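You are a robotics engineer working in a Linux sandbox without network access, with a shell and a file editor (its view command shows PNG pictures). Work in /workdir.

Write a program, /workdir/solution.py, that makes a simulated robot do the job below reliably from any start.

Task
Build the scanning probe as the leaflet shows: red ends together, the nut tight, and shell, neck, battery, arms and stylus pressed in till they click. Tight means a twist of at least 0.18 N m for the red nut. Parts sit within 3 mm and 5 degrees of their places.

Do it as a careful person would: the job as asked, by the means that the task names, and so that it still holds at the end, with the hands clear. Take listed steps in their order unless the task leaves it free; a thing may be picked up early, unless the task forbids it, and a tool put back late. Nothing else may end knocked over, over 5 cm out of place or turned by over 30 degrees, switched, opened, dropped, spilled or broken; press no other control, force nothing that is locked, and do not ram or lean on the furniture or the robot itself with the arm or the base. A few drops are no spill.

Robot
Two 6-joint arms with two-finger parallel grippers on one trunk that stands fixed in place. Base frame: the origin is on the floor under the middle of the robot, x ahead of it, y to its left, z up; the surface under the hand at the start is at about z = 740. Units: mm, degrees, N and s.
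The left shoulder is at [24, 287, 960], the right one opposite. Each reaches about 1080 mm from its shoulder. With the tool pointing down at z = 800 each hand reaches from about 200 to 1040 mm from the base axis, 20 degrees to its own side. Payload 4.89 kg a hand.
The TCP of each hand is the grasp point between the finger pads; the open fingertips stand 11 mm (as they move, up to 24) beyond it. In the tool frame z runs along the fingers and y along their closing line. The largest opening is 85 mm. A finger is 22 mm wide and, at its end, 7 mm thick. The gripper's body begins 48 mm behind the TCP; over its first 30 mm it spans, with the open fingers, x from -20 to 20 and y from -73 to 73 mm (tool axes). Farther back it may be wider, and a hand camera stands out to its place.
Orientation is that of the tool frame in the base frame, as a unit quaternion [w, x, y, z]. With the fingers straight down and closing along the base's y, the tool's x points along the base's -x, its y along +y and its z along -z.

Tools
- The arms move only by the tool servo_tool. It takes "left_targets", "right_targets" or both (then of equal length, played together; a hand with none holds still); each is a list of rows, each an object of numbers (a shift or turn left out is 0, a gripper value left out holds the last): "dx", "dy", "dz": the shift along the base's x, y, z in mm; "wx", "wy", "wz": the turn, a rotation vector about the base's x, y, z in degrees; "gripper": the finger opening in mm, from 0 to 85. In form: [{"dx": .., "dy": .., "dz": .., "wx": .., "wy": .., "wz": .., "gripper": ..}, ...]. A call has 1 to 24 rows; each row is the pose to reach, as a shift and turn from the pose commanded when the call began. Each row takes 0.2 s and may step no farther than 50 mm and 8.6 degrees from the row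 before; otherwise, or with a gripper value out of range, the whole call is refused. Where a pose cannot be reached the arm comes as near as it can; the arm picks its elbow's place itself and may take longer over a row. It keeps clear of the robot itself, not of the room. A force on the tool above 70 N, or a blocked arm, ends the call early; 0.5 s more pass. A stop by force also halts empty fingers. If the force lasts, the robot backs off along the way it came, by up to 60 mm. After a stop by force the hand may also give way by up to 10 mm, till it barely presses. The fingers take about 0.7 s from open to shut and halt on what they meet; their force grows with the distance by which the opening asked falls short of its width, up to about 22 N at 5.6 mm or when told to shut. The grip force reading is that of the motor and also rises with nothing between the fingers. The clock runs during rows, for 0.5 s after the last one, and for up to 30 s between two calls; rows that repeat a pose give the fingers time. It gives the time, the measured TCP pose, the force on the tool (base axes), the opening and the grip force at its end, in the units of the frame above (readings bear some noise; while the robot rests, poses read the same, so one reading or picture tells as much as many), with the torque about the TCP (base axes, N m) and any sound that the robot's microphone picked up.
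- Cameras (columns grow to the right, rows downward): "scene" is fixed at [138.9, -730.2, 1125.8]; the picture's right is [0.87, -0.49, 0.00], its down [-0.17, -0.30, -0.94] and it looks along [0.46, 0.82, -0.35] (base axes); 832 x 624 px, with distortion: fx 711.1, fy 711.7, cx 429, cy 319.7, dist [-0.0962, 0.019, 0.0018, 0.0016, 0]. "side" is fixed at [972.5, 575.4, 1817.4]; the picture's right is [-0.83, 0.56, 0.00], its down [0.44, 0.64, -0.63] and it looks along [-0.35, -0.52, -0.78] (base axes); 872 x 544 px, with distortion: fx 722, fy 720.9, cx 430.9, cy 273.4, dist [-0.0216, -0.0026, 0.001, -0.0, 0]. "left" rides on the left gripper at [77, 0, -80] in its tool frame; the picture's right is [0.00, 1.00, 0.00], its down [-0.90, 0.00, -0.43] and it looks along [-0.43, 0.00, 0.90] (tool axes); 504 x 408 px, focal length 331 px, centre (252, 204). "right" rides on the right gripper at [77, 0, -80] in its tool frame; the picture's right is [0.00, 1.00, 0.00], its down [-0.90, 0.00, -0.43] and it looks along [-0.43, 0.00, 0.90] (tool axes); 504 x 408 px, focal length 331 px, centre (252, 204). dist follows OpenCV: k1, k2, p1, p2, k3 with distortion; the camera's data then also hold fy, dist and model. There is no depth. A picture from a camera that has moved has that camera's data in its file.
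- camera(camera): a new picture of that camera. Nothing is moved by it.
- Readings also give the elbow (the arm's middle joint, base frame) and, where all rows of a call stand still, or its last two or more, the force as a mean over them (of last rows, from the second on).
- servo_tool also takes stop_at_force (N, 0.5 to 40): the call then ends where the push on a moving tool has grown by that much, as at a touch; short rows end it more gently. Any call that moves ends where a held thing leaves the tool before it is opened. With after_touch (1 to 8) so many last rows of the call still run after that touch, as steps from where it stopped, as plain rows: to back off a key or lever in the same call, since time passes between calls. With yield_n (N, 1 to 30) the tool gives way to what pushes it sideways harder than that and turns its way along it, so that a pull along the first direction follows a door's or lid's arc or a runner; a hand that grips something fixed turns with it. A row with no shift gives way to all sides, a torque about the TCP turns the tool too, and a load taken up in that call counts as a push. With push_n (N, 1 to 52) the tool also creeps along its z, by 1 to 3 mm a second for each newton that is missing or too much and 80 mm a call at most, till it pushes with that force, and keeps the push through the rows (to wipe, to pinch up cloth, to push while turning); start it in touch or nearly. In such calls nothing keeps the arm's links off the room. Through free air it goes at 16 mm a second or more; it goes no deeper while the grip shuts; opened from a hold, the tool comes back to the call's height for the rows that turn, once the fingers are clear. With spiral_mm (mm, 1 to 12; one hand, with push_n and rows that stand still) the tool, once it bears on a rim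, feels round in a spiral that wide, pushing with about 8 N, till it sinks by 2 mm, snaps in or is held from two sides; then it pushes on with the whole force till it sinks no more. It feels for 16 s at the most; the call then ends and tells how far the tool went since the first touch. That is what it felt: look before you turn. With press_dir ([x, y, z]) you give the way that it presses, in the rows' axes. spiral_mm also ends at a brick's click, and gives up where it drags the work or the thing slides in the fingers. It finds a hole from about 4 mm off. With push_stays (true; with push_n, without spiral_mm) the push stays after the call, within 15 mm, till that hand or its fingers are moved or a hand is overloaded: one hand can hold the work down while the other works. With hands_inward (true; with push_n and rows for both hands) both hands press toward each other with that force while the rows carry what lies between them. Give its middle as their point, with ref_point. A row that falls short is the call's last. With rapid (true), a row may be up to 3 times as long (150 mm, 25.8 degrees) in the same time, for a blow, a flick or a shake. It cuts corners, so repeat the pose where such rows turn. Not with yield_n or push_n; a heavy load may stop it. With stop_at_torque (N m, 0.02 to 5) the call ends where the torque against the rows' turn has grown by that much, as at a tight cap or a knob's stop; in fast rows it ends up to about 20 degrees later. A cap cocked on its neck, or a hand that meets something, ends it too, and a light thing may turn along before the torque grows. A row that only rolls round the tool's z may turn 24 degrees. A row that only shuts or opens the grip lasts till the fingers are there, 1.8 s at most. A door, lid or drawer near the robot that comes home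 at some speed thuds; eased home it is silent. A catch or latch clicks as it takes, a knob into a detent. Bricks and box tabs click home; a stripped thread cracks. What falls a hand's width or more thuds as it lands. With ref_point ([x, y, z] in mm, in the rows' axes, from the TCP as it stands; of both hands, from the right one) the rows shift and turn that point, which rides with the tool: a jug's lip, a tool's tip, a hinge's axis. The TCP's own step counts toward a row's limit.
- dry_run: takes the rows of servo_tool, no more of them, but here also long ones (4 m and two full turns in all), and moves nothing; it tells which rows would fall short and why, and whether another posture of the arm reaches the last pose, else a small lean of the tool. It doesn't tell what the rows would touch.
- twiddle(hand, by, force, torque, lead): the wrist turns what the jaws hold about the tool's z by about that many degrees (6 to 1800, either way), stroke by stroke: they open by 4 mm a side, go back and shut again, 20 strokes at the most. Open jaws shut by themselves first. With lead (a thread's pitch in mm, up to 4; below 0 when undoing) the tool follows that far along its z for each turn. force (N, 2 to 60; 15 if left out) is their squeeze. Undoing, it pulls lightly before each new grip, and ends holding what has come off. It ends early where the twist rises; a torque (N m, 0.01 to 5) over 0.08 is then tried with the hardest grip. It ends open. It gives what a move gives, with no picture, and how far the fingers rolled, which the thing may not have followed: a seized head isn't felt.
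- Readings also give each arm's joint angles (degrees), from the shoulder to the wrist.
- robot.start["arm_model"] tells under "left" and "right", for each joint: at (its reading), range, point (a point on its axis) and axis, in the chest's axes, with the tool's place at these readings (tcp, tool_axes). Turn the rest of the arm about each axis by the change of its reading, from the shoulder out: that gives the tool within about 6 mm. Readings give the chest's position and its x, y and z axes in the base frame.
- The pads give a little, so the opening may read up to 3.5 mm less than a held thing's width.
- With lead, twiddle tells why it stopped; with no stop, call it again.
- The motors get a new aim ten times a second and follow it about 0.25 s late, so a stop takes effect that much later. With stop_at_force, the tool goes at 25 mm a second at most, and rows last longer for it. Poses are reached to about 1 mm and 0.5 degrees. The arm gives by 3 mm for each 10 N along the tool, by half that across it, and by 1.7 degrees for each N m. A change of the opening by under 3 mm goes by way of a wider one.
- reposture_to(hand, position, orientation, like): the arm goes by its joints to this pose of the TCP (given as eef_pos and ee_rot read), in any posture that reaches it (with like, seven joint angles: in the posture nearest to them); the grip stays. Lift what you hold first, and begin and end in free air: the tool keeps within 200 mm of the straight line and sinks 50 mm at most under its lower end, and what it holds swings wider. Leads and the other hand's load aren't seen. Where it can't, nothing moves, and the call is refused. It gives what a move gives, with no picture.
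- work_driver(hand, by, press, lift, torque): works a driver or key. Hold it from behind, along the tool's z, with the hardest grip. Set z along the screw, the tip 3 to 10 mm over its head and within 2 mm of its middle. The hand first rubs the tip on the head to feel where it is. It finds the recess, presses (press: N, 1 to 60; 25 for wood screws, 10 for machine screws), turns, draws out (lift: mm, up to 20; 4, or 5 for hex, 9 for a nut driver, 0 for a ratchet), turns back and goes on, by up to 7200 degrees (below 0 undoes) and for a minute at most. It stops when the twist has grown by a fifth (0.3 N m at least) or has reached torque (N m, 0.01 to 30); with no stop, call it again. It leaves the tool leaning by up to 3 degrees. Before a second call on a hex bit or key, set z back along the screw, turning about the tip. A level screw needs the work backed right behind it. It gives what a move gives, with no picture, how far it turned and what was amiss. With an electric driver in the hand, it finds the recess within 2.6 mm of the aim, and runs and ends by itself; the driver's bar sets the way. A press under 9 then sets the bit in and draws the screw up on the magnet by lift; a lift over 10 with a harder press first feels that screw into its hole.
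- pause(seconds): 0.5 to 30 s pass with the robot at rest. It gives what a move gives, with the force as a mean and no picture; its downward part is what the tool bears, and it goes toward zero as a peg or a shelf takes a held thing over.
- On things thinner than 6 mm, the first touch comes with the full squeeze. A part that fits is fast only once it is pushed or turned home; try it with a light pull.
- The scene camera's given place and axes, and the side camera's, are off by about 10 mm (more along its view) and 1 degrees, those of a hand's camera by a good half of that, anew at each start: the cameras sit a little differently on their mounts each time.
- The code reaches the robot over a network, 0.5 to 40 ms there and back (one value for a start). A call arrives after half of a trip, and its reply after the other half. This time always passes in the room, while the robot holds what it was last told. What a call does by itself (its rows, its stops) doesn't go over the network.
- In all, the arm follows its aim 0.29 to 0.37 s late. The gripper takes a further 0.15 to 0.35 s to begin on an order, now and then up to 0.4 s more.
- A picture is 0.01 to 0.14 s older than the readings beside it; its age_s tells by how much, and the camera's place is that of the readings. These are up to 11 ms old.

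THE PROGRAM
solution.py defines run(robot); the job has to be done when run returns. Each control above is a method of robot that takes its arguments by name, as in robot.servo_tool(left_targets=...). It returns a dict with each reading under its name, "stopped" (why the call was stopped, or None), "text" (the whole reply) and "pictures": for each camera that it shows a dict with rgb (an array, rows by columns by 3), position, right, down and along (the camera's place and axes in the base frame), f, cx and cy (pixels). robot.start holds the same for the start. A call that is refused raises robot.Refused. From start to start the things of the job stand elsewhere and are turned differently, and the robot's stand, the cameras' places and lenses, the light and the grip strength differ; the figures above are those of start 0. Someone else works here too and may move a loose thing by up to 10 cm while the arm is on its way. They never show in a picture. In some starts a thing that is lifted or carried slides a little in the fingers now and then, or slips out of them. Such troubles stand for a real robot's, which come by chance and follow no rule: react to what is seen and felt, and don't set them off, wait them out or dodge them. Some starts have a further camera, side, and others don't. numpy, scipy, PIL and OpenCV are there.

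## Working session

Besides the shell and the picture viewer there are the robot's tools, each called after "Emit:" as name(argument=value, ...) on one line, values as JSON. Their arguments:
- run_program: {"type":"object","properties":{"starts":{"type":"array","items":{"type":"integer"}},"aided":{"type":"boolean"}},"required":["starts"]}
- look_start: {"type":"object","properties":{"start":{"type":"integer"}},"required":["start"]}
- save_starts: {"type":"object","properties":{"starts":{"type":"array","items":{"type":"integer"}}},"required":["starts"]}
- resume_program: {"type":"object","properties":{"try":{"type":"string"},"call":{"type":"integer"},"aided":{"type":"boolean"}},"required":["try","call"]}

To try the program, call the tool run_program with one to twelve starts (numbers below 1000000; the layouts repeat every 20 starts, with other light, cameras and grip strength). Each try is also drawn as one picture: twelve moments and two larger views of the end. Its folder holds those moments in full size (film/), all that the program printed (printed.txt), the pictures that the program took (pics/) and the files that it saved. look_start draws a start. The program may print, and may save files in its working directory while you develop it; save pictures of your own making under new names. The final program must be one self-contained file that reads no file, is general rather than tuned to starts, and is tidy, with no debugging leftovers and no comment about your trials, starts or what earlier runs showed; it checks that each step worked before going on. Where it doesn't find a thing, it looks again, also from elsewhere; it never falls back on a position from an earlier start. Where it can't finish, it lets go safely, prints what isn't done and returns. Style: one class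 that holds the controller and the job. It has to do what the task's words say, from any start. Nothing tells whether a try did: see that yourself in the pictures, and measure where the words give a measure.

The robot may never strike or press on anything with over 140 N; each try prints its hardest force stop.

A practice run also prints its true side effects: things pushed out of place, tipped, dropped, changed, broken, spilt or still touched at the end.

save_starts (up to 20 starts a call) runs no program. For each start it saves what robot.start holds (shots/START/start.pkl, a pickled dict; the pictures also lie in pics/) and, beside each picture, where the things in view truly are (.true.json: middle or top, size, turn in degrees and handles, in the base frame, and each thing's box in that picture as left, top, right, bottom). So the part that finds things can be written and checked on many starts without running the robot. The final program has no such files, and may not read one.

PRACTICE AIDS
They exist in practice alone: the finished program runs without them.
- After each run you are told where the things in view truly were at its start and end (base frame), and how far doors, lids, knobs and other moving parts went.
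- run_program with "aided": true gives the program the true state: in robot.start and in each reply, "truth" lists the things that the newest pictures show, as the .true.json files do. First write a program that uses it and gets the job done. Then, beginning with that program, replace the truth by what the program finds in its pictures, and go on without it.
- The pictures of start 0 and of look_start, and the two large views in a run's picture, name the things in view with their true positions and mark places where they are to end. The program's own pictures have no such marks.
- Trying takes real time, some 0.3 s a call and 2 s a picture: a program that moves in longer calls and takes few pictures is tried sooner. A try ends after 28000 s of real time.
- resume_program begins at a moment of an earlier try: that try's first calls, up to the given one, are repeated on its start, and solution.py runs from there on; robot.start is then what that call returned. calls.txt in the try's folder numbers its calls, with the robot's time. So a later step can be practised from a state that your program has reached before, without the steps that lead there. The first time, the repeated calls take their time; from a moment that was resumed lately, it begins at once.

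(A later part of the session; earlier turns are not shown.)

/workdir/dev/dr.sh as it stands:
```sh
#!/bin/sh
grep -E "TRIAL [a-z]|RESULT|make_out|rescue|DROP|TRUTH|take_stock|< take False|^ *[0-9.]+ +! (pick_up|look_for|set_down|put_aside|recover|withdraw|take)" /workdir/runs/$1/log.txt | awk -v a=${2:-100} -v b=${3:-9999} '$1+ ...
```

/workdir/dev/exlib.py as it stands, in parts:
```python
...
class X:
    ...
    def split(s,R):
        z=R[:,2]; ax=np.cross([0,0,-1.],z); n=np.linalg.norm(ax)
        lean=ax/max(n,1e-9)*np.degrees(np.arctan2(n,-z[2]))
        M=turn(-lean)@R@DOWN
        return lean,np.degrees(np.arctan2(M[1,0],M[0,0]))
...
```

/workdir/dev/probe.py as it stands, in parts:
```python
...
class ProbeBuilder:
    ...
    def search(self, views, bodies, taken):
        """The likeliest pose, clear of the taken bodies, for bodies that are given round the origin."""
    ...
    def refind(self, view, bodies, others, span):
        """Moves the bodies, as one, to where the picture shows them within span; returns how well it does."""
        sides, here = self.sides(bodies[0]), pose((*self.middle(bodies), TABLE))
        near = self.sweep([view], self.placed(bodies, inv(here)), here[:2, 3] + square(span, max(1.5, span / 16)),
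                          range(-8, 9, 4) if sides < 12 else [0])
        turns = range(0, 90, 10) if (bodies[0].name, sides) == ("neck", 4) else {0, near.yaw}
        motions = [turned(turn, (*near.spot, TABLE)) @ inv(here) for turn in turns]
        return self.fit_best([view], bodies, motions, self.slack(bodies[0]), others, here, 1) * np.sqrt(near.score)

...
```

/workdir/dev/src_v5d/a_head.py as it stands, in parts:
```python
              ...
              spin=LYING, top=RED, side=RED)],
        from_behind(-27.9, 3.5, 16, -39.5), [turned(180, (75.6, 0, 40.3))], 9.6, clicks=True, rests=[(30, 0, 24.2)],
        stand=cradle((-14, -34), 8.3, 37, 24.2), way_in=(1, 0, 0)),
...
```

```bash
cd /workdir/dev; sed -n 862,975p ../runs/029_start157/log.txt | cut -c1-200
```

```text
 901.5      fit 66 arm 1 0.55 [458.5 100.9 874.5] y90.4 d [-0.7  0.  -0. ] [ 0.1 -0.1  0.3]
 901.5     < proud -0.02
 901.5    < sits True
 901.5   > mend 
 901.5   > install stylus
 901.5    > turn_work -90.0
 901.5    > pick_up stylus
 901.5     plan stylus right 9.5 [ 673.3 -235.4  764.2] y0.4 [459.5   4.7 780.2] y90.1
 901.5     > approach stylus 0.25
 905.8      . r  [ 638.9 -235.5  912.7] [  0.1 -39.3   0.5] n16 g85 err [0.2 0.2 0.3] 0.3 F [0.5 0.8 0.4] T [-0.02, 0.0, -0.02] w 85.4 
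 907.7      . r  [ 638.7 -235.6  813.6] [  0.1 -39.3   0.5] n6 g85 err [0.  0.1 1. ] 0.3 F [-1.   0.3  0.5] T [-0.03, 0.02, -0.01] w 85.4 
 907.7      LOOK 67 right shell [460.0, 72.0, 782.0] -90.0 neck [459.0, 112.0, 849.0] -90.0 hub [460.0, 113.0, 874.0] 90.0 nut [459.0, 112.0, 893.0] 81.0
 907.7      refind 67 stylus 0.68 [ 672.7 -235.3  764.2] y0.2 d [-0.6  0.2 -0. ] [-0.   0.  -0.2]
 907.7     < approach True
 907.7     > take stylus 3.5
 909.4      . r  [ 638.7 -235.7  813.7] [  0.1 -39.3   0.5] n1 g30 err [ 0.  -0.   0.8] 0.2 F [-0.1 -0.   0.1] T [-0.02, -0.01, -0.02] w 30.2 
 910.9      . r  [ 638.7 -235.7  800.4] [  0.1 -39.3   0.5] n4 gNone err [ 0.7 -0.3  0.8] 0.4 F [-0.8  0.1  0. ] T [-0.02, 0.01, 0.01] w 30.2 
 912.5      . r  [ 638.4 -235.9  785.9] [ -0.2 -39.6   0.1] n5 gNone err [ 0.4 -0.5 -0.3] 0.2 F [ 0.1  0.2 -0. ] T [-0.01, 0.01, -0.02] w 30.2 force=8.0
 914.0      . r  [ 638.7 -235.2  785.7] [  0.  -39.8   0.2] n1 g0 err [ 0.7  0.2 -0.5] 0.3 F [0.3 1.6 0.2] T [-0.34, 0.03, -0.66] w 22.9 
 915.7      . r  [ 639.  -236.3  785.9] [  0.  -39.8   0.2] n1 g30 err [ 1.  -0.9 -0.3] 0.3 F [-0.3  0.5 -0.1] T [0.03, -0.01, -0.01] w 30.4 
 917.1      . r  [ 639.5 -237.   814.7] [  0.1 -39.7   0.1] n4 gNone err [ 0.5 -0.7  0.1] 0.1 F [-0.2 -0.1  1.2] T [-0.07, 0.0, 0.02] w 30.4 
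 917.1     < take False
 917.1     plan stylus right 9.5 [ 672.7 -235.3  764.2] y0.2 [459.5   4.7 780.2] y90.1
 917.1     > approach stylus 0.25
 918.6      . r  [ 638.4 -235.5  812.7] [  0.  -39.7   0.2] n4 g85 err [ 0.4 -0.1  0.1] 0.2 F [-0.2 -0.1  0.5] T [-0.02, 0.0, 0.02] w 85.2 
 918.6      LOOK 68 right shell [460.0, 72.0, 782.0] -90.0 neck [459.0, 112.0, 849.0] -90.0 hub [460.0, 113.0, 874.0] 90.0 nut [459.0, 112.0, 893.0] 81.0
 918.6      refind 68 stylus 0.73 [ 673.  -235.5  764.2] y0.2 d [ 0.3 -0.2 -0. ] [-0.  0. -0.]
 918.6     < approach True
 918.6     > take stylus 3.5
 920.2      . r  [ 638.4 -235.5  812.7] [  0.  -39.7   0.2] n1 g30 err [ 0.3 -0.1  0. ] 0.2 F [ 0.1  0.  -0.3] T [-0.04, -0.01, 0.01] w 30.0 
 921.7      . r  [ 638.4 -235.6  799.5] [  0.  -39.7   0.2] n4 gNone err [ 0.1 -0.  -0.1] 0.2 F [ 0.5 -0.1  0.5] T [-0.01, -0.01, -0.01] w 30.0 
 923.3      . r  [ 639.  -234.5  785.4] [  0.  -39.7   0.2] n5 gNone err [ 0.7  1.1 -0.8] 0.2 F [-0.2 -0.2 -0.2] T [-0.01, 0.0, 0.01] w 30.0 force=8.0
 924.6      . r  [ 638.8 -235.1  785.2] [ -0.  -39.7   0.1] n1 g0 err [ 0.5  0.5 -1. ] 0.2 F [-0.1 -1.4  0.3] T [-0.5, -0.05, -0.72] w 22.7 
 926.3      . r  [ 638.8 -235.1  785.2] [ -0.  -39.7   0.1] n1 g30 err [ 0.5  0.5 -1. ] 0.2 F [ 0.2 -0.5  0. ] T [-0.02, -0.04, -0.03] w 30.2 
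 927.7      . r  [ 639.2 -233.9  815.7] [ -0.  -39.7   0.1] n4 gNone err [0.4 1.2 1.1] 0.0 F [ 0.  -0.5  0.1] T [0.0, -0.01, 0.02] w 30.2 
 927.7     < take False
 927.7     plan stylus right 9.5 [ 673.  -235.5  764.2] y0.2 [459.5   4.7 780.2] y90.1
 927.7     > approach stylus 0.25
 929.9      . r  [ 638.7 -235.1  812.4] [ -0.  -39.7   0.1] n4 g85 err [ 0.4  0.5 -0.2] 0.2 F [0.2 0.  0.2] T [0.04, -0.01, 0.0] w 85.0 
 929.9      LOOK 69 right shell [460.0, 72.0, 782.0] -90.0 neck [459.0, 112.0, 849.0] -90.0 hub [460.0, 113.0, 874.0] 90.0 nut [459.0, 112.0, 893.0] 81.0
 929.9      refind 69 stylus 0.73 [ 672.9 -235.2  764.2] y0.2 d [-0.1  0.3 -0. ] [-0.  0.  0.]
 929.9     < approach True
 929.9     > take stylus 3.5
 931.6      . r  [ 638.7 -235.1  812.4] [ -0.  -39.7   0.1] n1 g30 err [ 0.3  0.3 -0.2] 0.2 F [-0.1  0.1 -0. ] T [0.01, 0.0, -0.02] w 29.9 
 933.1      . r  [ 638.6 -235.2  800.1] [ -0.  -39.7   0.1] n4 gNone err [0.4 0.1 0.5] 0.3 F [ 0.  -0.3 -0.2] T [0.0, 0.02, -0.01] w 29.9 
 934.8      . r  [ 637.9 -235.9  785. ] [ -0.  -39.7   0.1] n5 gNone err [-0.3 -0.6 -1.2] 0.3 F [-0.  0.  0.] T [0.0, 0.01, -0.01] w 29.9 force=8.0
 936.4      . r  [ 638.1 -235.1  785.5] [ -0.2 -39.3   0.2] n1 g0 err [-0.1  0.2 -0.7] 0.3 F [0.4 1.3 0.1] T [-0.42, -0.02, -0.66] w 22.9 
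 937.7      . r  [ 638.1 -235.1  785.5] [ -0.2 -39.3   0.2] n1 g30 err [-0.1  0.2 -0.7] 0.3 F [-0.1  0.9 -0.1] T [0.01, 0.01, 0.03] w 29.6 
 939.1      . r  [ 636.5 -235.2  814.6] [ -0.2 -39.3   0.2] n4 gNone err [-1.6 -0.1 -0. ] 0.0 F [0.6 0.6 0.3] T [-0.02, -0.03, -0.01] w 29.6 
 939.1     < take False
 941.0     . l  [459.5 134.7 890.1] [ -0.   -0.2 -89.9] n1 g58.2 err [-0.3 -0.1  0.1] 0.2 F [ 0.  -0.2  0. ] T [-0.04, 0.02, -0.02] w 58.5 
 942.7     . l  [459.3 132.9 955.9] [ -0.   -0.2 -89.9] n5 gNone err [-0.5 -1.9  0.9] 0.2 F [ 0.4 -0.4  0.3] T [-0.02, -0.04, 0.01] w 58.5 
 942.7     rescue stylus left 271.0 [ 672.9 -235.2  764.2] y0.2 up [-0. -0.  1.] -> [-0. -0.  1.] at [ 621.6 -235.4  762.1] [-0.   0.2] w 3 17
 942.7     > make_room stylus
 942.7     rescue stylus left 271.0 [ 672.9 -235.2  764.2] y0.2 up [-0. -0.  1.] -> [-0. -0.  1.] at [ 621.6 -235.4  762.1] [-0.   0.2] w 3 17
 942.7     > approach stylus 0.1
 947.2      . r  [ 418.3 -480.2 1020.2] [-0.2 -0.2  0.1] n13 g85 err [-1.7 -0.2  0.2] 0.3 F [ 0.8 -0.3  0.9] T [0.0, 0.05, 0.02] w 85.3 
 950.9      . l  [ 622.2 -235.6  932.2] [0.2 0.1 0.2] n15 g85 err [ 0.6 -0.2 -0.7] 0.3 F [ 0.4 -0.8  0.1] T [0.0, -0.05, -0.01] w 85.3 
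 952.7      . l  [ 621.2 -236.5  811.4] [-0.2  0.   0.2] n6 g85 err [-0.4 -1.1 -1.2] 0.2 F [0.8 0.  0.2] T [-0.01, 0.02, 0.01] w 85.3 
 952.7      LOOK 70 left shell [460.0, 72.0, 782.0] -90.0 neck [459.0, 112.0, 849.0] -90.0 hub [460.0, 113.0, 874.0] 90.0 nut [459.0, 112.0, 893.0] 81.0
 952.7      refind 70 stylus 0.78 [ 674.  -235.8  764.2] y0.1 d [ 1.1 -0.7 -0. ] [-0.   0.  -0.1]
 952.7     < approach True
 952.7     > take stylus 7
 954.5      . l  [ 621.2 -236.6  811.6] [-0.2  0.   0.2] n1 g17 err [-0.3 -1.  -0.7] 0.2 F [-0.1  0.1  0.1] T [-0.04, 0.01, 0.01] w 17.1 
 955.9      . l  [ 622.5 -236.   799.6] [-0.2  0.   0.2] n4 gNone err [-0.2 -0.1 -0. ] 0.3 F [-0.2 -0.2 -0.1] T [-0.02, 0.0, 0.01] w 17.1 
 957.8      . l  [ 621.6 -236.1  782.9] [-0.2  0.   0.2] n6 gNone err [-1.1 -0.2  0.8] 0.3 F [-0.2  0.1  0.1] T [0.04, -0.02, -0.03] w 17.1 force=8.0
 959.2      . l  [ 621.6 -235.9  783. ] [-0.2  0.   0.2] n1 g0 err [-1.1  0.   0.9] 0.3 F [-0.   0.1  0.1] T [0.0, -0.02, 0.01] w 3.2 
 960.9      . l  [ 622.8 -234.8  797.9] [-0.2  0.   0.2] n5 gNone err [0.1 1.1 0.8] 0.3 F [ 0.2 -0.3 -0.3] T [-0.01, 0.03, -0.02] w 3.2 force=15.0
 960.9     < take True
 960.9     > free_place left
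 960.9     > set_down left
 963.0      . l  [ 623.3 -235.8  812.3] [-0.2  0.   0.2] n4 gNone err [0.6 0.1 0.9] 0.3 F [ 0.5  0.  -1. ] T [-0.01, 0.04, -0.01] w 3.2 
 965.5      . l  [ 599.4 -110.5  812.8] [ -0.3   0.  -39.9] n9 gNone err [-0.4  1.2  1.4] 0.3 F [ 0.5 -0.2  0. ] T [0.04, -0.03, -0.01] w 3.2 
 967.0      . l  [ 599.9 -111.5  812.7] [ -0.3   0.  -39.9] n4 gNone err [0.1 0.2 0.9] 0.3 F [-0.5  0.6 -0.3] T [-0.02, 0.02, 0.01] w 3.2 
 969.6      . l  [ 599.8 -111.5  774.6] [  0.1  -0.1 -39.9] n10 gNone err [-0.   0.2 -0.6] 0.2 F [ 0.2 -0.2 -0.4] T [-0.01, 0.02, -0.01] w 3.2 force=6.0
 971.7      . l  [ 599.2 -110.6  766.8] [  0.2  -0.2 -39.9] n7 gNone err [-0.6  1.1  1.6] 0.3 F [ 0.1 -0.3  2.6] T [-0.04, -0.05, 0.03] w 3.2 force=6.0
 973.4      . l  [ 599.2 -110.5  765.4] [  0.2  -0.2 -39.9] n1 g15.2 err [-0.6  1.2  0.2] 0.3 F [ 0.1 -0.   0.5] T [0.01, 0.03, -0.01] w 14.6 
 975.0      . l  [ 598.5 -110.8  830.1] [  0.2  -0.2 -39.9] n5 gNone err [-1.3  0.9 -0.1] 0.3 F [-0.4  0.1 -0.1] T [0.01, 0.0, -0.01] w 14.6 
 975.0     > look_for stylus
 975.0      > look_round right
 976.9       . l  [ 598.  -111.2  933.2] [  0.2  -0.2 -39.9] n6 gNone err [-1.5  0.2  0.3] 0.2 F [ 0.1  0.4 -0.1] T [0.0, -0.03, 0.0] w 14.6 
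 981.1       . l  [ 419.5  478.3 1017.8] [ 0.1 -0.   0. ] n18 g85 err [-0.5 -1.7 -2.2] 0.1 F [ 0.  -0.5 -1. ] T [0.01, 0.0, -0.01] w 85.4 
 984.4       . r  [ 610.3 -119.7 1050.4] [-0.1 14.   0.1] n13 g85 err [0.  0.7 0.4] 0.2 F [0.5 0.  0.2] T [0.0, -0.03, 0.0] w 85.3 
 984.4       TRUTH probe stylus [ 609. -125.  748.] -130.0 tilt 90
 984.4       LOOK 71 right shell [460.0, 72.0, 782.0] -90.0 neck [459.0, 112.0, 849.0] -90.0 hub [460.0, 113.0, 874.0] 90.0 nut [459.0, 112.0, 893.0] 81.0
 984.4      search stylus 0.58 [ 638.4 -150.6  748.4] y-39.9 up [ 0. -0.  1.]
 984.4      > look_about right
 990.4       . r  [ 641.8 -158.   868.5] [ -0.1  -0.  135.7] n23 g85 err [ 0.9 -0.8 -1.5] 0.1 F [ 0.4  0.  -0.6] T [0.0, 0.02, 0.01] w 85.3 
 990.4       LOOK 72 right shell [460.0, 72.0, 782.0] -90.0 neck [459.0, 112.0, 849.0] -90.0 hub [460.0, 113.0, 874.0] 90.0 nut [459.0, 112.0, 893.0] 81.0
 994.8       . r  [ 565.8 -137.9  869.3] [-0.  -0.  15.7] n19 g85 err [ 0.5  0.1 -0.7] 0.0 F [ 0.1  0.2 -0.9] T [0.02, 0.0, 0.02] w 85.3 
 994.8       LOOK 73 right shell [460.0, 72.0, 782.0] -90.0 neck [459.0, 112.0, 849.0] -90.0 hub [460.0, 113.0, 874.0] 90.0 nut [459.0, 112.0, 893.0] 81.0
 999.3       . r  [619.4 -83.  870. ] [   0.1    0.1 -104.1] n19 g85 err [-0.3 -0.8  0. ] 0.1 F [ 1.1  0.3 -0.3] T [0.02, -0.01, 0.03] w 85.3 
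 999.3       LOOK 74 right shell [460.0, 72.0, 782.0] -90.0 neck [459.0, 112.0, 849.0] -90.0 hub [460.0, 113.0, 874.0] 90.0 nut [459.0, 112.0, 893.0] 81.0
 999.3      make_out stylus [ 608.6 -125.8] 0.66 [ 638.5 -150.2  748.4] y-39.9 up [ 0. -0.  1.]
 999.3     plan stylus right 9.2 [ 638.5 -150.2  748.4] y-39.9 [459.5   4.7 780.2] y90.1
 999.3     > approach stylus 0.25
1004.9      . r  [ 612.  -127.7  796.8] [ -0.1 -39.2 -39.8] n17 g85 err [ 0.   0.3 -0.1] 0.3 F [-0.7 -1.1  0.6] T [-0.01, -0.03, 0.01] w 85.3 
1004.9      LOOK 75 right shell [460.0, 72.0, 782.0] -90.0 neck [459.0, 112.0, 849.0] -90.0 hub [460.0, 113.0, 874.0] 90.0 nut [459.0, 112.0, 893.0] 81.0
1004.9      refind 75 stylus 0.68 [ 637.5 -149.4  748.4] y-40.1 d [-1.3 -0.  -0. ] [ 0.   0.  -0.2]
1004.9     < approach True
1004.9     > take stylus 3.5
1006.6      . r  [ 612.  -127.6  796.8] [ -0.1 -39.2 -39.8] n1 g30 err [ 0.   0.3 -0.1] 0.3 F [ 0. -0. -0.] T [-0.02, 0.02, -0.02] w 30.5 
1008.1      . r  [ 611.6 -126.6  783.1] [ -0.1 -39.2 -39.8] n4 gNone err [ 0.6  0.5 -0.8] 0.4 F [ 0.3  0.5 -0.4] T [-0.01, 0.0, 0.0] w 30.5 
1009.7      . r  [ 610.6 -126.2  769.8] [ -0.3 -39.7 -40.2] n5 gNone err [-0.4  0.9 -0.6] 0.4 F [ 0.2 -0.3 -0.1] T [-0.02, -0.01, -0.03] w 30.5 force=8.0
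1011.2      . r  [ 610.6 -126.2  769.8] [ -0.3 -39.7 -40.2] n1 g0 err [-0.4  0.9 -0.6] 0.4 F [ 0. -0.  0.] T [-0.01, 0.02, -0.02] w 15.5 
1012.8      . r  [ 611.5 -127.3  785.5] [ -0.3 -39.7 -40.2] n5 gNone err [ 0.5 -0.2  0.1] 0.4 F [-0.1 -0.2 -0.3] T [0.04, 0.01, 0.0] w 15.5 force=15.0
1012.8     < take True
1012.8    > hold_work left 46 arm
1014.3     . r  [ 610.  -127.   800.3] [ -0.3 -39.7 -40.2] n4 gNone err [-1.   0.1 -0.6] 0.4 F [-0.2 -0.4 -1. ] T [-0.01, 0.01, -0.02] w 15.5 
1017.7     . r  [ 420.8 -480.9  800.4] [ 0.1 -0.1  0. ] n14 gNone err [ 0.8 -0.9 -0.5] 0.2 F [-0.3 -0.4 -0.5] T [-0.03, 0.0, -0.01] w 15.5 
1020.2     . r  [ 418.5 -481.  1019.6] [ 0.1 -0.1  0. ] n9 gNone err [-1.5 -1.  -0.4] 0.2 F [-0.4 -0.2 -1.4] T [0.02, 0.0, 0.03] w 15.5 
1023.9     . l  [459.8 134.5 949.6] [  0.2   0.3 -90. ] n15 g85 err [ 0.7  0.1 -0.2] 0.4 F [ 0.5  0.8 -0.1] T [0.0, 0.0, -0.02] w 85.4 
1023.9     > find_work left
1023.9      TRUTH probe stylus [ 403. -481. 1005.] -135.0 tilt 50
```

```bash
cd /workdir/dev; cat > t_sty.py <<'EOF'
import re,glob,numpy as np
for f in sorted(glob.glob('/workdir/runs/0[12]*_start*/log.txt')):
    L=open(f).read().split('\n'); ref=None
    for i,l in enumerate(L):
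        m=re.search(r'refind \d+ stylus ([\d.]+) \[([^\]]*)\] y(\S+)',l)
        if m: ref=np.array(m[2].split(),float)
        if '> take stylus' in l and ref is not None and ref[2]>760:
            for k in L[i:i+6]:
                m=re.search(r'\. r +\[([^\]]*)\] \[([^\]]*)\] n1 g0 err \[([^\]]*)\].*T \[([^\]]*)\] w (\S+)',k)
                if m:
                    p=np.array(m[1].split(),float); print(f.split('/')[-2],ref,'hand',(p-ref).round(1),'abs x',round(p[0]%50,1),'z',p[2],'lean',m[2].split()[1],'T',m[4],'w',m[5]); break
EOF
python3 t_sty.py
```

```text
021_start6000 [ 573.8 -335.6  764.2] hand [-33.4   0.7  21.8] abs x 40.4 z 786.0 lean -39.7 T -0.01, 0.02, 0.0 w 15.9
021_start6000 [ 572.5 -334.7  764.7] hand [-34.7  -0.6  21.7] abs x 37.8 z 786.4 lean -39.4 T 0.37, 0.04, 0.53 w 22.8
021_start6000 [ 572.5 -334.9  764.7] hand [-34.7  -0.1  22. ] abs x 37.8 z 786.7 lean -39.5 T 0.38, 0.04, 0.84 w 22.8
021_start6000 [ 572.6 -334.8  764.7] hand [-34.5  -0.3  21.4] abs x 38.1 z 786.1 lean -39.7 T 0.58, 0.03, 0.68 w 23.1
021_start6000 [ 573.3 -335.   764.7] hand [-61.6  -0.3  17.5] abs x 11.7 z 782.2 lean -19.8 T 0.04, -0.01, 0.01 w 3.2
021_start6002 [ 573.8 -236.   764.2] hand [-34.4   0.4  21.6] abs x 39.4 z 785.8 lean -39.3 T -0.01, -0.01, -0.02 w 16.1
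021_start6005 [ 573.5 -235.9  764.2] hand [-33.8   1.2  22.1] abs x 39.7 z 786.3 lean -39.6 T 0.04, 0.02, 0.02 w 16.0
021_start6006 [ 722.9 -235.7  764.2] hand [-34.1   0.5  22.3] abs x 38.8 z 786.5 lean -39.6 T 0.0, -0.03, -0.02 w 15.6
024_start150 [ 573.4 -285.7  764.2] hand [-33.6   0.   21. ] abs x 39.8 z 785.2 lean -39.6 T 0.02, 0.01, 0.03 w 15.9
024_start151 [ 573.5 -286.   764.2] hand [-34.4   0.9  22.5] abs x 39.1 z 786.7 lean -39.7 T 0.03, 0.01, 0.03 w 15.9
024_start152 [ 624.1 -185.7  764.2] hand [-34.4   0.1  22.1] abs x 39.7 z 786.3 lean -39.7 T -0.01, 0.03, 0.04 w 16.0
024_start153 [ 673.3 -335.2  764.2] hand [-34.9  -0.3  22.9] abs x 38.4 z 787.1 lean -39.5 T 0.03, 0.02, 0.05 w 16.0
025_start5010 [ 573.2 -285.7  764.2] hand [-33.4   0.8  21.9] abs x 39.8 z 786.1 lean -39.5 T 0.03, 0.0, -0.03 w 16.1
025_start5011 [ 573.4 -286.2  764.2] hand [-35.    1.   21.7] abs x 38.4 z 785.9 lean -39.2 T -0.14, -0.04, -0.41 w 22.8
025_start5011 [ 573.1 -286.   764.2] hand [-34.8   0.1  23.3] abs x 38.3 z 787.5 lean -39.5 T 0.05, -0.02, 0.0 w 16.0
025_start5011 [ 543.5 -283.7  767.4] hand [-37.1  -5.5   7.7] abs x 6.4 z 775.1 lean -0.2 T -0.02, -0.01, 0.04 w 15.6
025_start5011 [421.3   9.8 783.2] hand [  1.4 -41.8   0.9] abs x 22.7 z 784.1 lean -19.9 T -0.02, 0.0, -0.01 w 15.5
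025_start5012 [ 623.8 -186.   764.2] hand [-34.6   0.1  22.1] abs x 39.2 z 786.3 lean -39.4 T 0.05, 0.01, 0.02 w 16.1
025_start5013 [ 673.5 -335.8  764.2] hand [-34.7   0.3  22.2] abs x 38.8 z 786.4 lean -39.3 T -0.02, 0.03, 0.02 w 15.9
025_start5013 [ 683.8 -333.9  764.8] hand [-34.8  -2.8  22.7] abs x 49.0 z 787.5 lean -39.2 T 0.51, 0.03, 0.52 w 20.4
025_start5013 [ 683.7 -332.7  764.8] hand [-34.1  -3.9  22.5] abs x 49.6 z 787.3 lean -39.1 T -0.18, -0.04, 0.15 w 21.5
025_start5013 [ 684.3 -332.7  764.8] hand [-34.7  -3.8  22.5] abs x 49.6 z 787.3 lean -39.4 T 0.42, 0.0, 0.79 w 21.7
025_start5013 [ 684.7 -332.7  764.8] hand [-74.5  -7.8  18.2] abs x 10.2 z 783.0 lean 0.1 T -0.02, -0.03, -0.02 w 6.2
027_start9024 [ 573.2 -385.8  764.2] hand [-34.8   1.1  22.6] abs x 38.4 z 786.8 lean -39.6 T -0.04, -0.01, -0.02 w 15.8
027_start9025 [ 573.7 -236.   764.2] hand [-34.5   0.2  21.6] abs x 39.2 z 785.8 lean -39.5 T 0.06, 0.01, 0.06 w 16.1
027_start9036 [ 623.7 -235.6  764.2] hand [-34.9  -0.1  22. ] abs x 38.8 z 786.2 lean -39.8 T 0.0, -0.02, -0.01 w 15.9
028_start154 [ 673.2 -386.1  764.2] hand [-34.5   1.1  22.4] abs x 38.7 z 786.6 lean -39.5 T -0.01, -0.02, -0.01 w 16.0
028_start155 [ 624.  -235.5  764.2] hand [-34.9  -0.1  22.2] abs x 39.1 z 786.4 lean -39.5 T 0.02, -0.01, 0.03 w 15.9
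028_start9024 [ 573.1 -385.7  764.2] hand [-34.6   0.6  22.5] abs x 38.5 z 786.7 lean -39.6 T 0.0, -0.02, 0.0 w 15.9
028_start9037 [ 682.  -236.5  770.2] hand [-10.9   1.3  18.8] abs x 21.1 z 789.0 lean -0.1 T 0.03, 0.0, 0.0 w 15.6
029_start156 [ 623.9 -236.   764.2] hand [-33.9   0.4  21.5] abs x 40.0 z 785.7 lean -39.4 T 0.03, -0.01, 0.04 w 15.7
029_start157 [ 672.7 -235.3  764.2] hand [-34.    0.1  21.5] abs x 38.7 z 785.7 lean -39.8 T -0.34, 0.03, -0.66 w 22.9
029_start157 [ 673.  -235.5  764.2] hand [-34.2   0.4  21. ] abs x 38.8 z 785.2 lean -39.7 T -0.5, -0.05, -0.72 w 22.7
029_start157 [ 672.9 -235.2  764.2] hand [-34.8   0.1  21.3] abs x 38.1 z 785.5 lean -39.3 T -0.42, -0.02, -0.66 w 22.9
029_start5014 [ 673.8 -385.2  764.2] hand [-35.2   0.9  22.9] abs x 38.6 z 787.1 lean -39.6 T -0.06, -0.02, 0.0 w 15.8
029_start5015 [ 623.7 -235.6  764.2] hand [-34.3  -0.3  21.5] abs x 39.4 z 785.7 lean -39.7 T 0.08, 0.02, -0.01 w 16.1
```

```bash
cd /workdir/dev; for f in ../runs/0{17,24,25,28,29}_start*/log.txt; do n=$(grep -n "> insert .*stylus" $f | head -1 | cut -d: -f1); [ -n "$n" ] && { echo $f; sed -n "$n,\$p" $f | grep -v "fit\|LOOK\|TRUTH\|find_work\|check_grip" | awk '/> press /{p=1} /< insert/{print; exit} p' | cut -c1-210; }; done 2>&1 | sed 's/stopped in row.*hand)://; s/\[ *-*0\.[0-9]* *-39\.[0-9]* *-*[0-9.]*\]//' | head -120
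```

```text
../runs/017_start142/log.txt
 882.6     > press right 8
 884.3      . r  [415.5 100.  802.9] [ -0.2 -39.7  91. ] n6 gNone err [ 0.  -1.5 -0.1] 0.2 F [ 0.4 -6.6 -2.1] T [-0.02, -0.04, -0.03] w 16.2 force=6.0 heard: snap  FORCE now lies o
 885.5      . r  [415.6  97.2 802.7]  n2 gNone err [ 0.  -0.1  0.2] 0.2 F [-1.2 -0.1 -0.9] T [-0.01, 0.02, 0.0] w 16.2  heard: pop
 885.5     < press 0.8
 885.5     > press_anew right 8
 886.6      . r  [415.6  97.3 802.7]  n1 g21.2 err [0.  0.  0.2] 0.2 F [-0.2 -0.2 -0.1] T [-0.02, -0.02, -0.01] w 21.3 
 888.1      . r  [416.2  94.2 802.8]  n4 gNone err [0.6 0.4 0.3] 0.2 F [-0.3 -0.2 -0.2] T [-0.01, 0.0, -0.01] w 21.3 force=7.0
 889.6      . r  [416.1  94.2 802.8]  n1 g0 err [0.5 0.4 0.3] 0.2 F [ 0.   0.  -0.1] T [-0.02, -0.01, -0.02] w 15.8 
 889.6      > press right 8
 891.4       . r  [415.8  96.8 803.6]  n5 gNone err [ 0.3 -1.6  1. ] 0.3 F [ 0.4 -3.6  2.4] T [-0.12, -0.03, -0.06] w 15.8 force=6.8 heard: snap
 892.5       . r  [415.8  96.7 803.6]  n2 gNone err [ 0.2 -0.2  0.5] 0.2 F [ 0.3 -0.7  2.6] T [-0.02, -0.02, -0.02] w 15.8 
 892.5      < press 0.51
 892.5     < press_anew 0.51
 892.5    < insert True
../runs/017_start143/log.txt
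 957.8     > press right 8
 959.7      . r  [489.5 -50.  802.6]  n7 gNone err [ 0.9 -3.5  0.2] 0.4 F [-0.9 -6.1 -1. ] T [-0.05, 0.03, 0.02] w 15.6 force=6.3 heard: snap  FORCE now lies on 
 960.8      . r  [489.2 -50.3 802.5]  n2 gNone err [-0.2  2.3  0. ] 0.3 F [-0.9  6.   0. ] T [0.06, -0.02, 0.03] w 15.6 
 960.8     < press 1.34
 960.8    < insert True
../runs/017_start144/log.txt
1011.3     > press right 8
1013.1      . r  [ 569.6 -119.9  802.4]  n6 gNone err [ 0.2 -2.1  0.1] 0.4 F [-0.9 -4.3 -0.6] T [-0.09, -0.01, 0.04] w 16.1 force=6.0 heard: snap
1014.2      . r  [ 569.6 -120.   802.3]  n2 gNone err [ 0.4 -0.4  0.1] 0.2 F [-0.1 -0.6  0.4] T [-0.05, -0.01, 0.03] w 16.1 
1014.2     < press 0.37
1014.2    < insert True
../runs/017_start145/log.txt
 965.8     > press right 8
 967.7      . r  [466.6  31.  802.6]  n6 gNone err [ 0.1 -0.1 -0.3] 0.2 F [ 0.9 -1.7  0.2] T [-0.02, -0.03, -0.04] w 15.9 force=5.5 heard: snap
 968.8      . r  [466.6  31.  802.6]  n2 gNone err [-0.1  0.6 -0.4] 0.2 F [ 0.6 -0.5  0. ] T [-0.02, -0.02, -0.04] w 15.9 
 968.8     < press -0.66
 968.8    < insert True
../runs/017_start5008/log.txt
1458.3     > press right 8
1459.9      . r  [681.4 -34.5 802.1] [ -0.4 -40.   91.6] n7 gNone err [ 0.8 -4.4  0. ] 0.1 F [ 1.6  1.3 -0.9] T [-0.02, -0.03, 0.01] w 15.6 force=6.8 heard: snap  FORCE now lies on
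1461.0      . r  [681.5 -34.5 802.1] [ -0.4 -40.   91.7] n2 gNone err [-0.2 -0.4  0.1] 0.1 F [-1.9 -1.5  0.1] T [-0.06, -0.05, 0.05] w 15.6 
1461.0     < press 2.51
1461.0    < insert True
../runs/024_start150/log.txt
 914.4     > press right 8
 916.2      . r  [421.5  89.  801.4]  n6 gNone err [-0.1 -0.2 -0.3] 0.3 F [-2.3 -1.9  1.1] T [0.03, 0.06, 0.07] w 15.9 force=6.9 heard: snap
 917.3      . r  [421.4  89.  801.4]  n2 gNone err [ 0.2  0.5 -0.6] 0.2 F [-0.9 -0.9  0.8] T [0.01, 0.01, 0.01] w 15.9 
 917.3     < press -0.29
 917.3    < insert True
../runs/024_start151/log.txt
 904.7     > press right 8
 906.1      . r  [418.7 -19.1 802.7]  n6 gNone err [-0.5 -3.9 -0.1] 0.4 F [ 0.6  2.5 -3.1] T [0.02, -0.04, -0.06] w 15.9 force=7.2 heard: snap  FORCE now lies on
 907.1      . r  [419.3 -19.4 802.9]  n2 gNone err [ 0.5 -1.3  0.7] 0.2 F [-1.8 -2.  -4. ] T [-0.03, 0.02, 0.06] w 15.9 
 907.1     < press 2.18
 907.1    < insert True
../runs/024_start152/log.txt
 838.0     > press right 8
 839.5      . r  [630.2  49.1 802.4]  n6 gNone err [ 0.1 -3.7 -0. ] 0.2 F [-1.2  0.6 -0.3] T [0.03, -0.03, 0.0] w 16.0 force=6.7 heard: snap  FORCE now lies on t
 840.5      . r  [630.2  49.1 802.4]  n2 gNone err [ 0.2 -0.1  0. ] 0.0 F [ 0.3 -0.6  0.5] T [-0.02, -0.02, 0.01] w 16.0 
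 840.5     < press 2.09
 840.5    < insert True
../runs/024_start153/log.txt
 931.8     > press right 8
 934.0      . r  [494.7 -12.4 803.3]  n6 gNone err [ 0.1 -2.5 -0.1] 0.5 F [-1.4 -5.6  0.1] T [-0.02, -0.02, -0.03] w 16.0 force=6.9 heard: snap  FORCE now lies o
 935.0      . r  [494.7 -12.5 803.3]  n2 gNone err [ 0.2  2.1 -0.1] 0.3 F [ 0.3  5.8 -1.2] T [0.11, -0.04, -0.03] w 16.0 
 935.0     < press 0.64
 935.0    < insert True
../runs/025_start5010/log.txt
2053.9     > press right 8
2055.7      . r  [418.7  84.9 802.3]  n6 gNone err [ 0.2 -2.2  0.1] 0.6 F [ 1.2 -7.   0.4] T [0.0, -0.02, 0.01] w 16.1 force=6.8 heard: snap  FORCE now lies on t
2056.7      . r  [419.2  81.4 802.4]  n2 gNone err [ 0.2 -0.6  0. ] 0.1 F [-0.9 -0.2 -0.1] T [0.0, 0.04, 0.03] w 16.1  heard: pop
2056.7     < press 0.83
2056.7     > press_anew right 8
2058.4      . r  [419.3  81.4 802.4]  n1 g21.1 err [ 0.3 -0.6  0. ] 0.1 F [ 0.1  0.1 -0.2] T [-0.02, -0.01, 0.01] w 21.3 
2059.9      . r  [419.6  77.9 802.5]  n4 gNone err [ 0.6 -0.6  0.1] 0.1 F [-0.2 -0.1  0.1] T [0.02, -0.04, -0.02] w 21.7 force=7.0
2061.4      . r  [418.6  76.7 802.6] [  0.3 -38.8  90.2] n1 g0 err [-0.4 -1.8  0.2] 0.2 F [ 0.2 -0.6  0.3] T [-0.01, 0.01, -0.03] w 0.1 
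2061.4      ! press_anew RuntimeError('the stylus has slipped')
2061.4     ! insert RuntimeError('the stylus has slipped')
2061.4    ! install RuntimeError('the stylus has slipped')
2061.4   > recover 
2062.2    . r  [418.6  76.8 802.5] [  0.3 -38.8  90.2] n1 g0 err [-0.4 -1.7  0.1] 0.2 F [ 0.1 -0.4  0.5] T [-0.02, -0.03, 0.04] w 0.1 
2063.5    . l  [417.4 252.4 889.4] [ -0.2   0.  -89.6] n1 g58.0 err [0.  0.  0.1] 0.1 F [ 0.2 -0.3  0.2] T [0.0, 0.01, -0.01] w 58.8 
2065.2    . l  [417.7 252.8 954.6] [ -0.2   0.  -89.6] n5 gNone err [0.1 0.4 0.3] 0.1 F [ 0.2 -0.4 -0.4] T [-0.02, -0.03, -0.01] w 58.8 
2065.2   > take_stock
2065.2    > look_round left
2069.8     . r  [ 420.9 -479.  1020. ] [-0.1 -0.  -0. ] n20 g85 err [0.9 1.  0. ] 0.1 F [-0.2  0.1  0.4] T [-0.01, 0.01, 0.01] w 85.1 
2073.9     . l  [ 480.2  329.4 1049.9] [-0.2 14.1 -0.1] n17 g85 err [ 0.2 -0.6 -0.1] 0.3 F [ 1.1 -0.3 -0.5] T [0.01, -0.05, 0.0] w 85.1 
2076.4     . l  [ 699.6  330.4 1050.7] [-0.2 14.2 -0.1] n9 g85 err [-0.4  0.4  0.7] 0.4 F [0.2 0.6 0.5] T [0.02, 0.0, 0.0] w 85.1 
2079.0     . l  [ 699.4  109.9 1050.6] [-0.1 14.1 -0.1] n9 g85 err [-0.6 -0.1  0.6] 0.2 F [ 0.7 -0.2 -0.3] T [-0.01, 0.01, -0.02] w 85.1 
2081.5     . l  [ 480.4  109.2 1050. ] [ 0.2 13.8 -0. ] n9 g85 err [ 0.4 -0.8  0. ] 0.3 F [-0.3 -0.4 -0.2] T [0.01, 0.03, 0.01] w 85.1 
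2081.5    > look_round right
2084.6     . l  [ 418.5  479.4 1019.7] [ 0.  -0.  -0.1] n12 g85 err [-1.5 -0.6 -0.3] 0.1 F [-0.4 -0.4  0.1] T [0.0, 0.01, -0.02] w 85.1 
2086.7     . r  [ 480.2 -328.2 1051.4] [-0.1 13.9  0. ] n7 g85 err [0.2 1.8 1.4] 0.2 F [0.2 0.5 0.2] T [-0.01, -0.06, 0.01] w 85.1 
2089.3     . r  [ 698.8 -330.1 1051. ] [-0.1 13.9  0. ] n9 g85 err [-1.2 -0.1  1. ] 0.2 F [ 0.5  0.8 -0.1] T [-0.05, 0.01, -0.01] w 85.1 
2091.8     . r  [ 700.5 -110.  1050. ] [ 0.1 14.2  0.1] n9 g85 err [0.5 0.  0. ] 0.3 F [ 0.4  0.4 -0.2] T [-0.01, -0.03, -0.01] w 85.1 
2094.3     . r  [ 480.9 -113.7 1049.1] [ 0.1 14.1  0.1] n9 g85 err [ 0.9 -3.7 -0.9] 0.2 F [ 0.3  0.3 -0.6] T [0.02, -0.02, 0.0] w 85.1 
2094.3    > look_for stylus
2094.3     > look_round left
2097.5      . r  [ 418.9 -478.5 1020.2] [-0.1 -0.1  0.1] n12 g85 err [-1.1  1.5  0.2] 0.2 F [-0.3 -0.6  0.1] T [0.0, 0.0, -0.02] w 85.1 
2100.8      . l  [ 417.8   73.4 1050.1] [ 0.1 14.   0.2] n13 g85 err [-0.5  0.5  0.1] 0.3 F [-0.4  0.7  0.7] T [0.03, 0.01, -0.01] w 85.1 
2100.8     search stylus 0.15 [417.3  60.3 748.4] y-99.2 up [0. 0. 1.]
2100.8     > look_about left
2105.8      . l  [425.3  54.1 930.5] [-0.1 -0.2 94.3] n17 g85 err [ 0.4  0.  -0.3] 0.3 F [ 1.  -1.5 -0.1] T [-0.03, -0.01, -0.01] w 85.1 
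2110.4      . l  [381.5 118.8 930.5] [  0.1  -0.2 -25.5] n19 g85 err [ 0.7  0.5 -0.3] 0.2 F [-0.3 -0.2  0.6] T [0.0, -0.01, 0.03] w 85.1 
2114.9      . l  [459.  124.6 930.6] [   0.2   -0.1 -145.6] n19 g85 err [ 0.5  0.2 -0.2] 0.2 F [0.5 0.8 0.1] T [-0.02, 0.0, -0.01] w 85.1 
2114.9     make_out stylus [421.4  98.9] 0.49 [418.6 115.3 779.9] y88.8 up [ 0.3 -0.   0.9]
2114.9   > install stylus
2114.9    > turn_work -90.0
2114.9    > hold_work left 46 arm
2127.7     . l  [418.  250.8 949.9] [ -0.1  -0.2 -89.8] n11 g85 err [ 0.2 -0.6  0. ] 0.3 F [-0.6 -0.1 -0.4] T [0.01, 0.02, -0.02] w 85.1 
2129.5     . l  [417.2 251.6 930.4] [  0.1   0.2 -89.4] n4 g60 err [-0.3  0.6  0.4] 0.5 F [-0.5 -0.1 -0.4] T [0.0, 0.01, 0.03] w 60.2 
2132.3     . l  [416.7 251.1 889.8] [  0.1   0.2 -89.4] n11 gNone err [-0.9  0.1 -0.2] 0.5 F [-0.4 -0.  -0.2] T [0.02, -0.02, -0.02] w 60.2 force=6.0
2134.2     . l  [417.3 250.8 889.9] [  0.    0.2 -89.6] n1 g0 err [-0.3 -0.2 -0.1] 0.2 F [ 1.  -0.6  0.1] T [-0.01, 0.06, 0.01] w 46.1 
2134.2    > pick_up stylus
2135.5     . l  [417.3 250.8 889.9] [  0.    0.2 -89.6] n1 g58.1 err [-0.3 -0.2 -0.1] 0.2 F [ 0.3 -0.2 -0. ] T [0.0, 0.02, 0.01] w 58.5 
2137.2     . l  [418.  249.5 953.6] [  0.    0.2 -89.6] n5 gNone err [ 0.5 -1.5 -1.4] 0.2 F [ 0.4 -0.4  0.1] T [-0.03, -0.01, -0.01] w 58.5 
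2137.2     rescue stylus left 272.5 [418.6 115.3 779.9] y88.8 up [ 0.3 -0.   0.9] -> [ 0. -0.  1.] at [417.9  79.  766.7] [-20.   88.8] w 16 30
2137.2     > approach stylus 0.1
2142.3      . l  [417.6 161.7 944.9] [ 0.  -9.8 -0.5] n16 g85 err [-0.1  0.3  0. ] 0.2 F [ 0.  -0.4  0.8] T [0.03, -0.03, 0.02] w 85.2 
2146.2      . l  [417.9  73.9 935.6] [  0.1 -20.1  88.9] n16 g85 err [0.2 1.7 0.5] 0.2 F [ 0.7  0.  -0.5] T [0.0, 0.0, 0.02] w 85.2 
2148.1      . l  [416.9  70.8 822.7] [  0.1 -20.1  88.9] n6 g85 err [-0.8 -1.4 -1.9] 0.2 F [-1.  -0.3 -0.1] T [0.0, -0.03, 0.0] w 85.2 
2148.1      refind 240 stylus 0.22 [417.4 118.9 779.9] y91.3 d [ 3.4  1.3 -1.1] [ 0.8 -0.   2.3]
2148.1     < approach True
2148.1     > take stylus 7
```

```bash
cd /workdir/dev; sed -i 's/from_behind(-27.9, 3.5, 16, -39.5)/from_behind(-27.3, 3, 16, -41)/' src/a_head.py; sh mk.sh; for f in ../runs/0{24,28,29}_start1*/log.txt ../runs/0{25,29}_start5*/log.txt; do echo "== $f"; grep -n "< take False\|< approach False\|< insert False\|> press_anew\|< sits False\|heard: pop\|pop,\|, pop\|> hold_shell\|REACH\|! " $f | grep -v "hold_shell" | cut -c1-150 | awk '{$1=""; print}' | grep -v "has slipped" | head -14; done
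```

```text
== ../runs/024_start150/log.txt
 243.0 < approach False
 291.0 < approach False
== ../runs/024_start151/log.txt
== ../runs/024_start152/log.txt
== ../runs/024_start153/log.txt
== ../runs/028_start154/log.txt
== ../runs/028_start155/log.txt
== ../runs/029_start156/log.txt
== ../runs/029_start157/log.txt
 917.1 < take False
 927.7 < take False
 939.1 < take False
== ../runs/025_start5010/log.txt
 280.0 < insert False
 283.9 < insert False
 637.8 < approach False
 959.3 < approach False
 . l [418.6 164.8 835. ] [-0.2 -0.3 90.3] n2 gNone err [-0.6 0.7 0.3] 0.4 F [-0.4 -1.7 -0.8] T [-0.05, 0.01, -0.01] w 34.0 heard:
 > press_anew left 3
 . l [418.9 163.4 832.2] [-0.1 -0.1 90.3] n6 gNone err [-0.3 -0.7 2. ] 0.1 F [-1.8 3.7 4.3] T [-0.11, 0.03, -0.06] w 34.0 force=7
 . r [419.2 81.4 802.4] [ 0.3 -39.1 90.3] n2 gNone err [ 0.2 -0.6 0. ] 0.1 F [-0.9 -0.2 -0.1] T [0.0, 0.04, 0.03] w 16.1 heard:
 > press_anew right 8
 < take False
 ! check_grip RuntimeError('the stylus sits askew in the fingers')
 ! find_work RuntimeError('the stylus sits askew in the fingers')
 ! insert RuntimeError('the stylus sits askew in the fingers')
 ! install RuntimeError('the stylus sits askew in the fingers')
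== ../runs/025_start5011/log.txt
 < take False
 . r [421.1 -21.2 802.2] [ -0.1 -39.8 90.7] n2 gNone err [ 0.1 -0.9 -0.2] 0.1 F [ 1.1 -0.9 0.5] T [0.01, -0.01, 0.0] w 15.7 heard:
 > press_anew right 8
 ! recover RuntimeError('the left hand was stopped: stopped in row 5 (right hand): the held thing left the tool; the commanded pose is n
== ../runs/025_start5012/log.txt
 228.1 < approach False
 < approach False
 ! approach RuntimeError('the left hand was stopped: stopped in row 6 (left hand): the force on the tool passed its limit at 70 N (the
 ! pick_up RuntimeError('the left hand was stopped: stopped in row 6 (left hand): the force on the tool passed its limit at 70 N (the r
 ! install RuntimeError('the left hand was stopped: stopped in row 6 (left hand): the force on the tool passed its limit at 70 N (the re
 . r [631. 50.7 802.4] [ -0. -39.3 90.5] n2 gNone err [ 0.3 -0.3 -0.1] 0.0 F [ 0.1 -0.4 0.2] T [0.03, 0.01, 0.02] w 16.1 heard:
 > press_anew right 8
== ../runs/025_start5013/log.txt
 239.3 < approach False
 < take False
 < take False
 < take False
== ../runs/029_start5014/log.txt
 109.8 < approach False
 379.0 < approach False
 387.0 < approach False
== ../runs/029_start5015/log.txt
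 105.9 < approach False
 487.0 < approach False
```

```bash
cd /workdir/dev; ./dr.sh 029_start5014 100 150 | cut -c1-200; grep -n -B3 "< approach False" ../runs/029_start5014/log.txt ../runs/029_start5015/log.txt ../runs/024_start150/log.txt | grep "refind\|TRUTH" | cut -c1-220
```

```text
 109.8 TRUTH scanner base [761 -19 755.] 76.0 tilt 0
 119.8 TRUTH scanner base [767 -9 755.] 76.0 tilt 0
 135.3 make_out base [767.2 -9.5] 0.67 [767.1 -9 740.] y75.7 up [-0 0 1.]
 135.3 rescue base right 255.6 [767.1 -9 740.] y75.7 up [-0 0 1.] -> [-0 -0 1.] at [759.7 -37.9 743.9] [-20 75.7] w 56 70
../runs/029_start5014/log.txt-79- 109.8      TRUTH scanner base [761. -19. 755.] 76.0 tilt 0
../runs/029_start5014/log.txt-81- 109.8      refind 15 base 0.13 [724.1 -82.5 740. ] y74.3 d [ 0. -0.  0.] [ 0.  0. -0.]
../runs/029_start5014/log.txt-367- 379.0      refind 39 neck 0.77 [ 406.2 -199.4  740. ] y145.3 d [-0.4 -0.   0. ] [-0.   0.  88.2]
../runs/029_start5014/log.txt-374- 387.0      refind 40 neck 0.82 [ 406.1 -199.   740. ] y54.9 d [-0.3  0.2 -0. ] [ 0.   0.  89.7]
../runs/029_start5015/log.txt-80- 105.9      TRUTH scanner base [478. 142. 755.] -59.0 tilt 0
../runs/029_start5015/log.txt-82- 105.9      refind 15 base 0.02 [515.  206.1 740. ] y-51.4 d [ 0.  0. -0.] [ 0.  0. -0.]
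../runs/029_start5015/log.txt-605- 487.0      refind 69 neck 0.78 [638.4  11.9 740. ] y31.2 d [ 0.1 -0.1 -0. ] [-0.   0.  88.4]
../runs/024_start150/log.txt-295- 243.0      refind 29 neck 0.81 [437.3 -77.2 740. ] y41.9 d [-0.2  0.8 -0. ] [-0.   0.  87.9]
../runs/024_start150/log.txt-359- 291.0      TRUTH grey battery [541. 110. 753.] 136.0 tilt 0
../runs/024_start150/log.txt-361- 291.0      refind 33 battery 0.00 [489.   54.5 740. ] y-59.5 d [0. 0. 0.] [0. 0. 0.]
```

```bash
cd /workdir/dev; sed -i 's/turns = range(0, 90, 10) if/turns = range(-40, 50, 10) if/' src/b_see.py; sh mk.sh; grep -n "range(-40" probe.py; awk 'length>120' probe.py
```

```text
612:        turns = range(-40, 50, 10) if (bodies[0].name, sides) == ("neck", 4) else {0, near.yaw}
```

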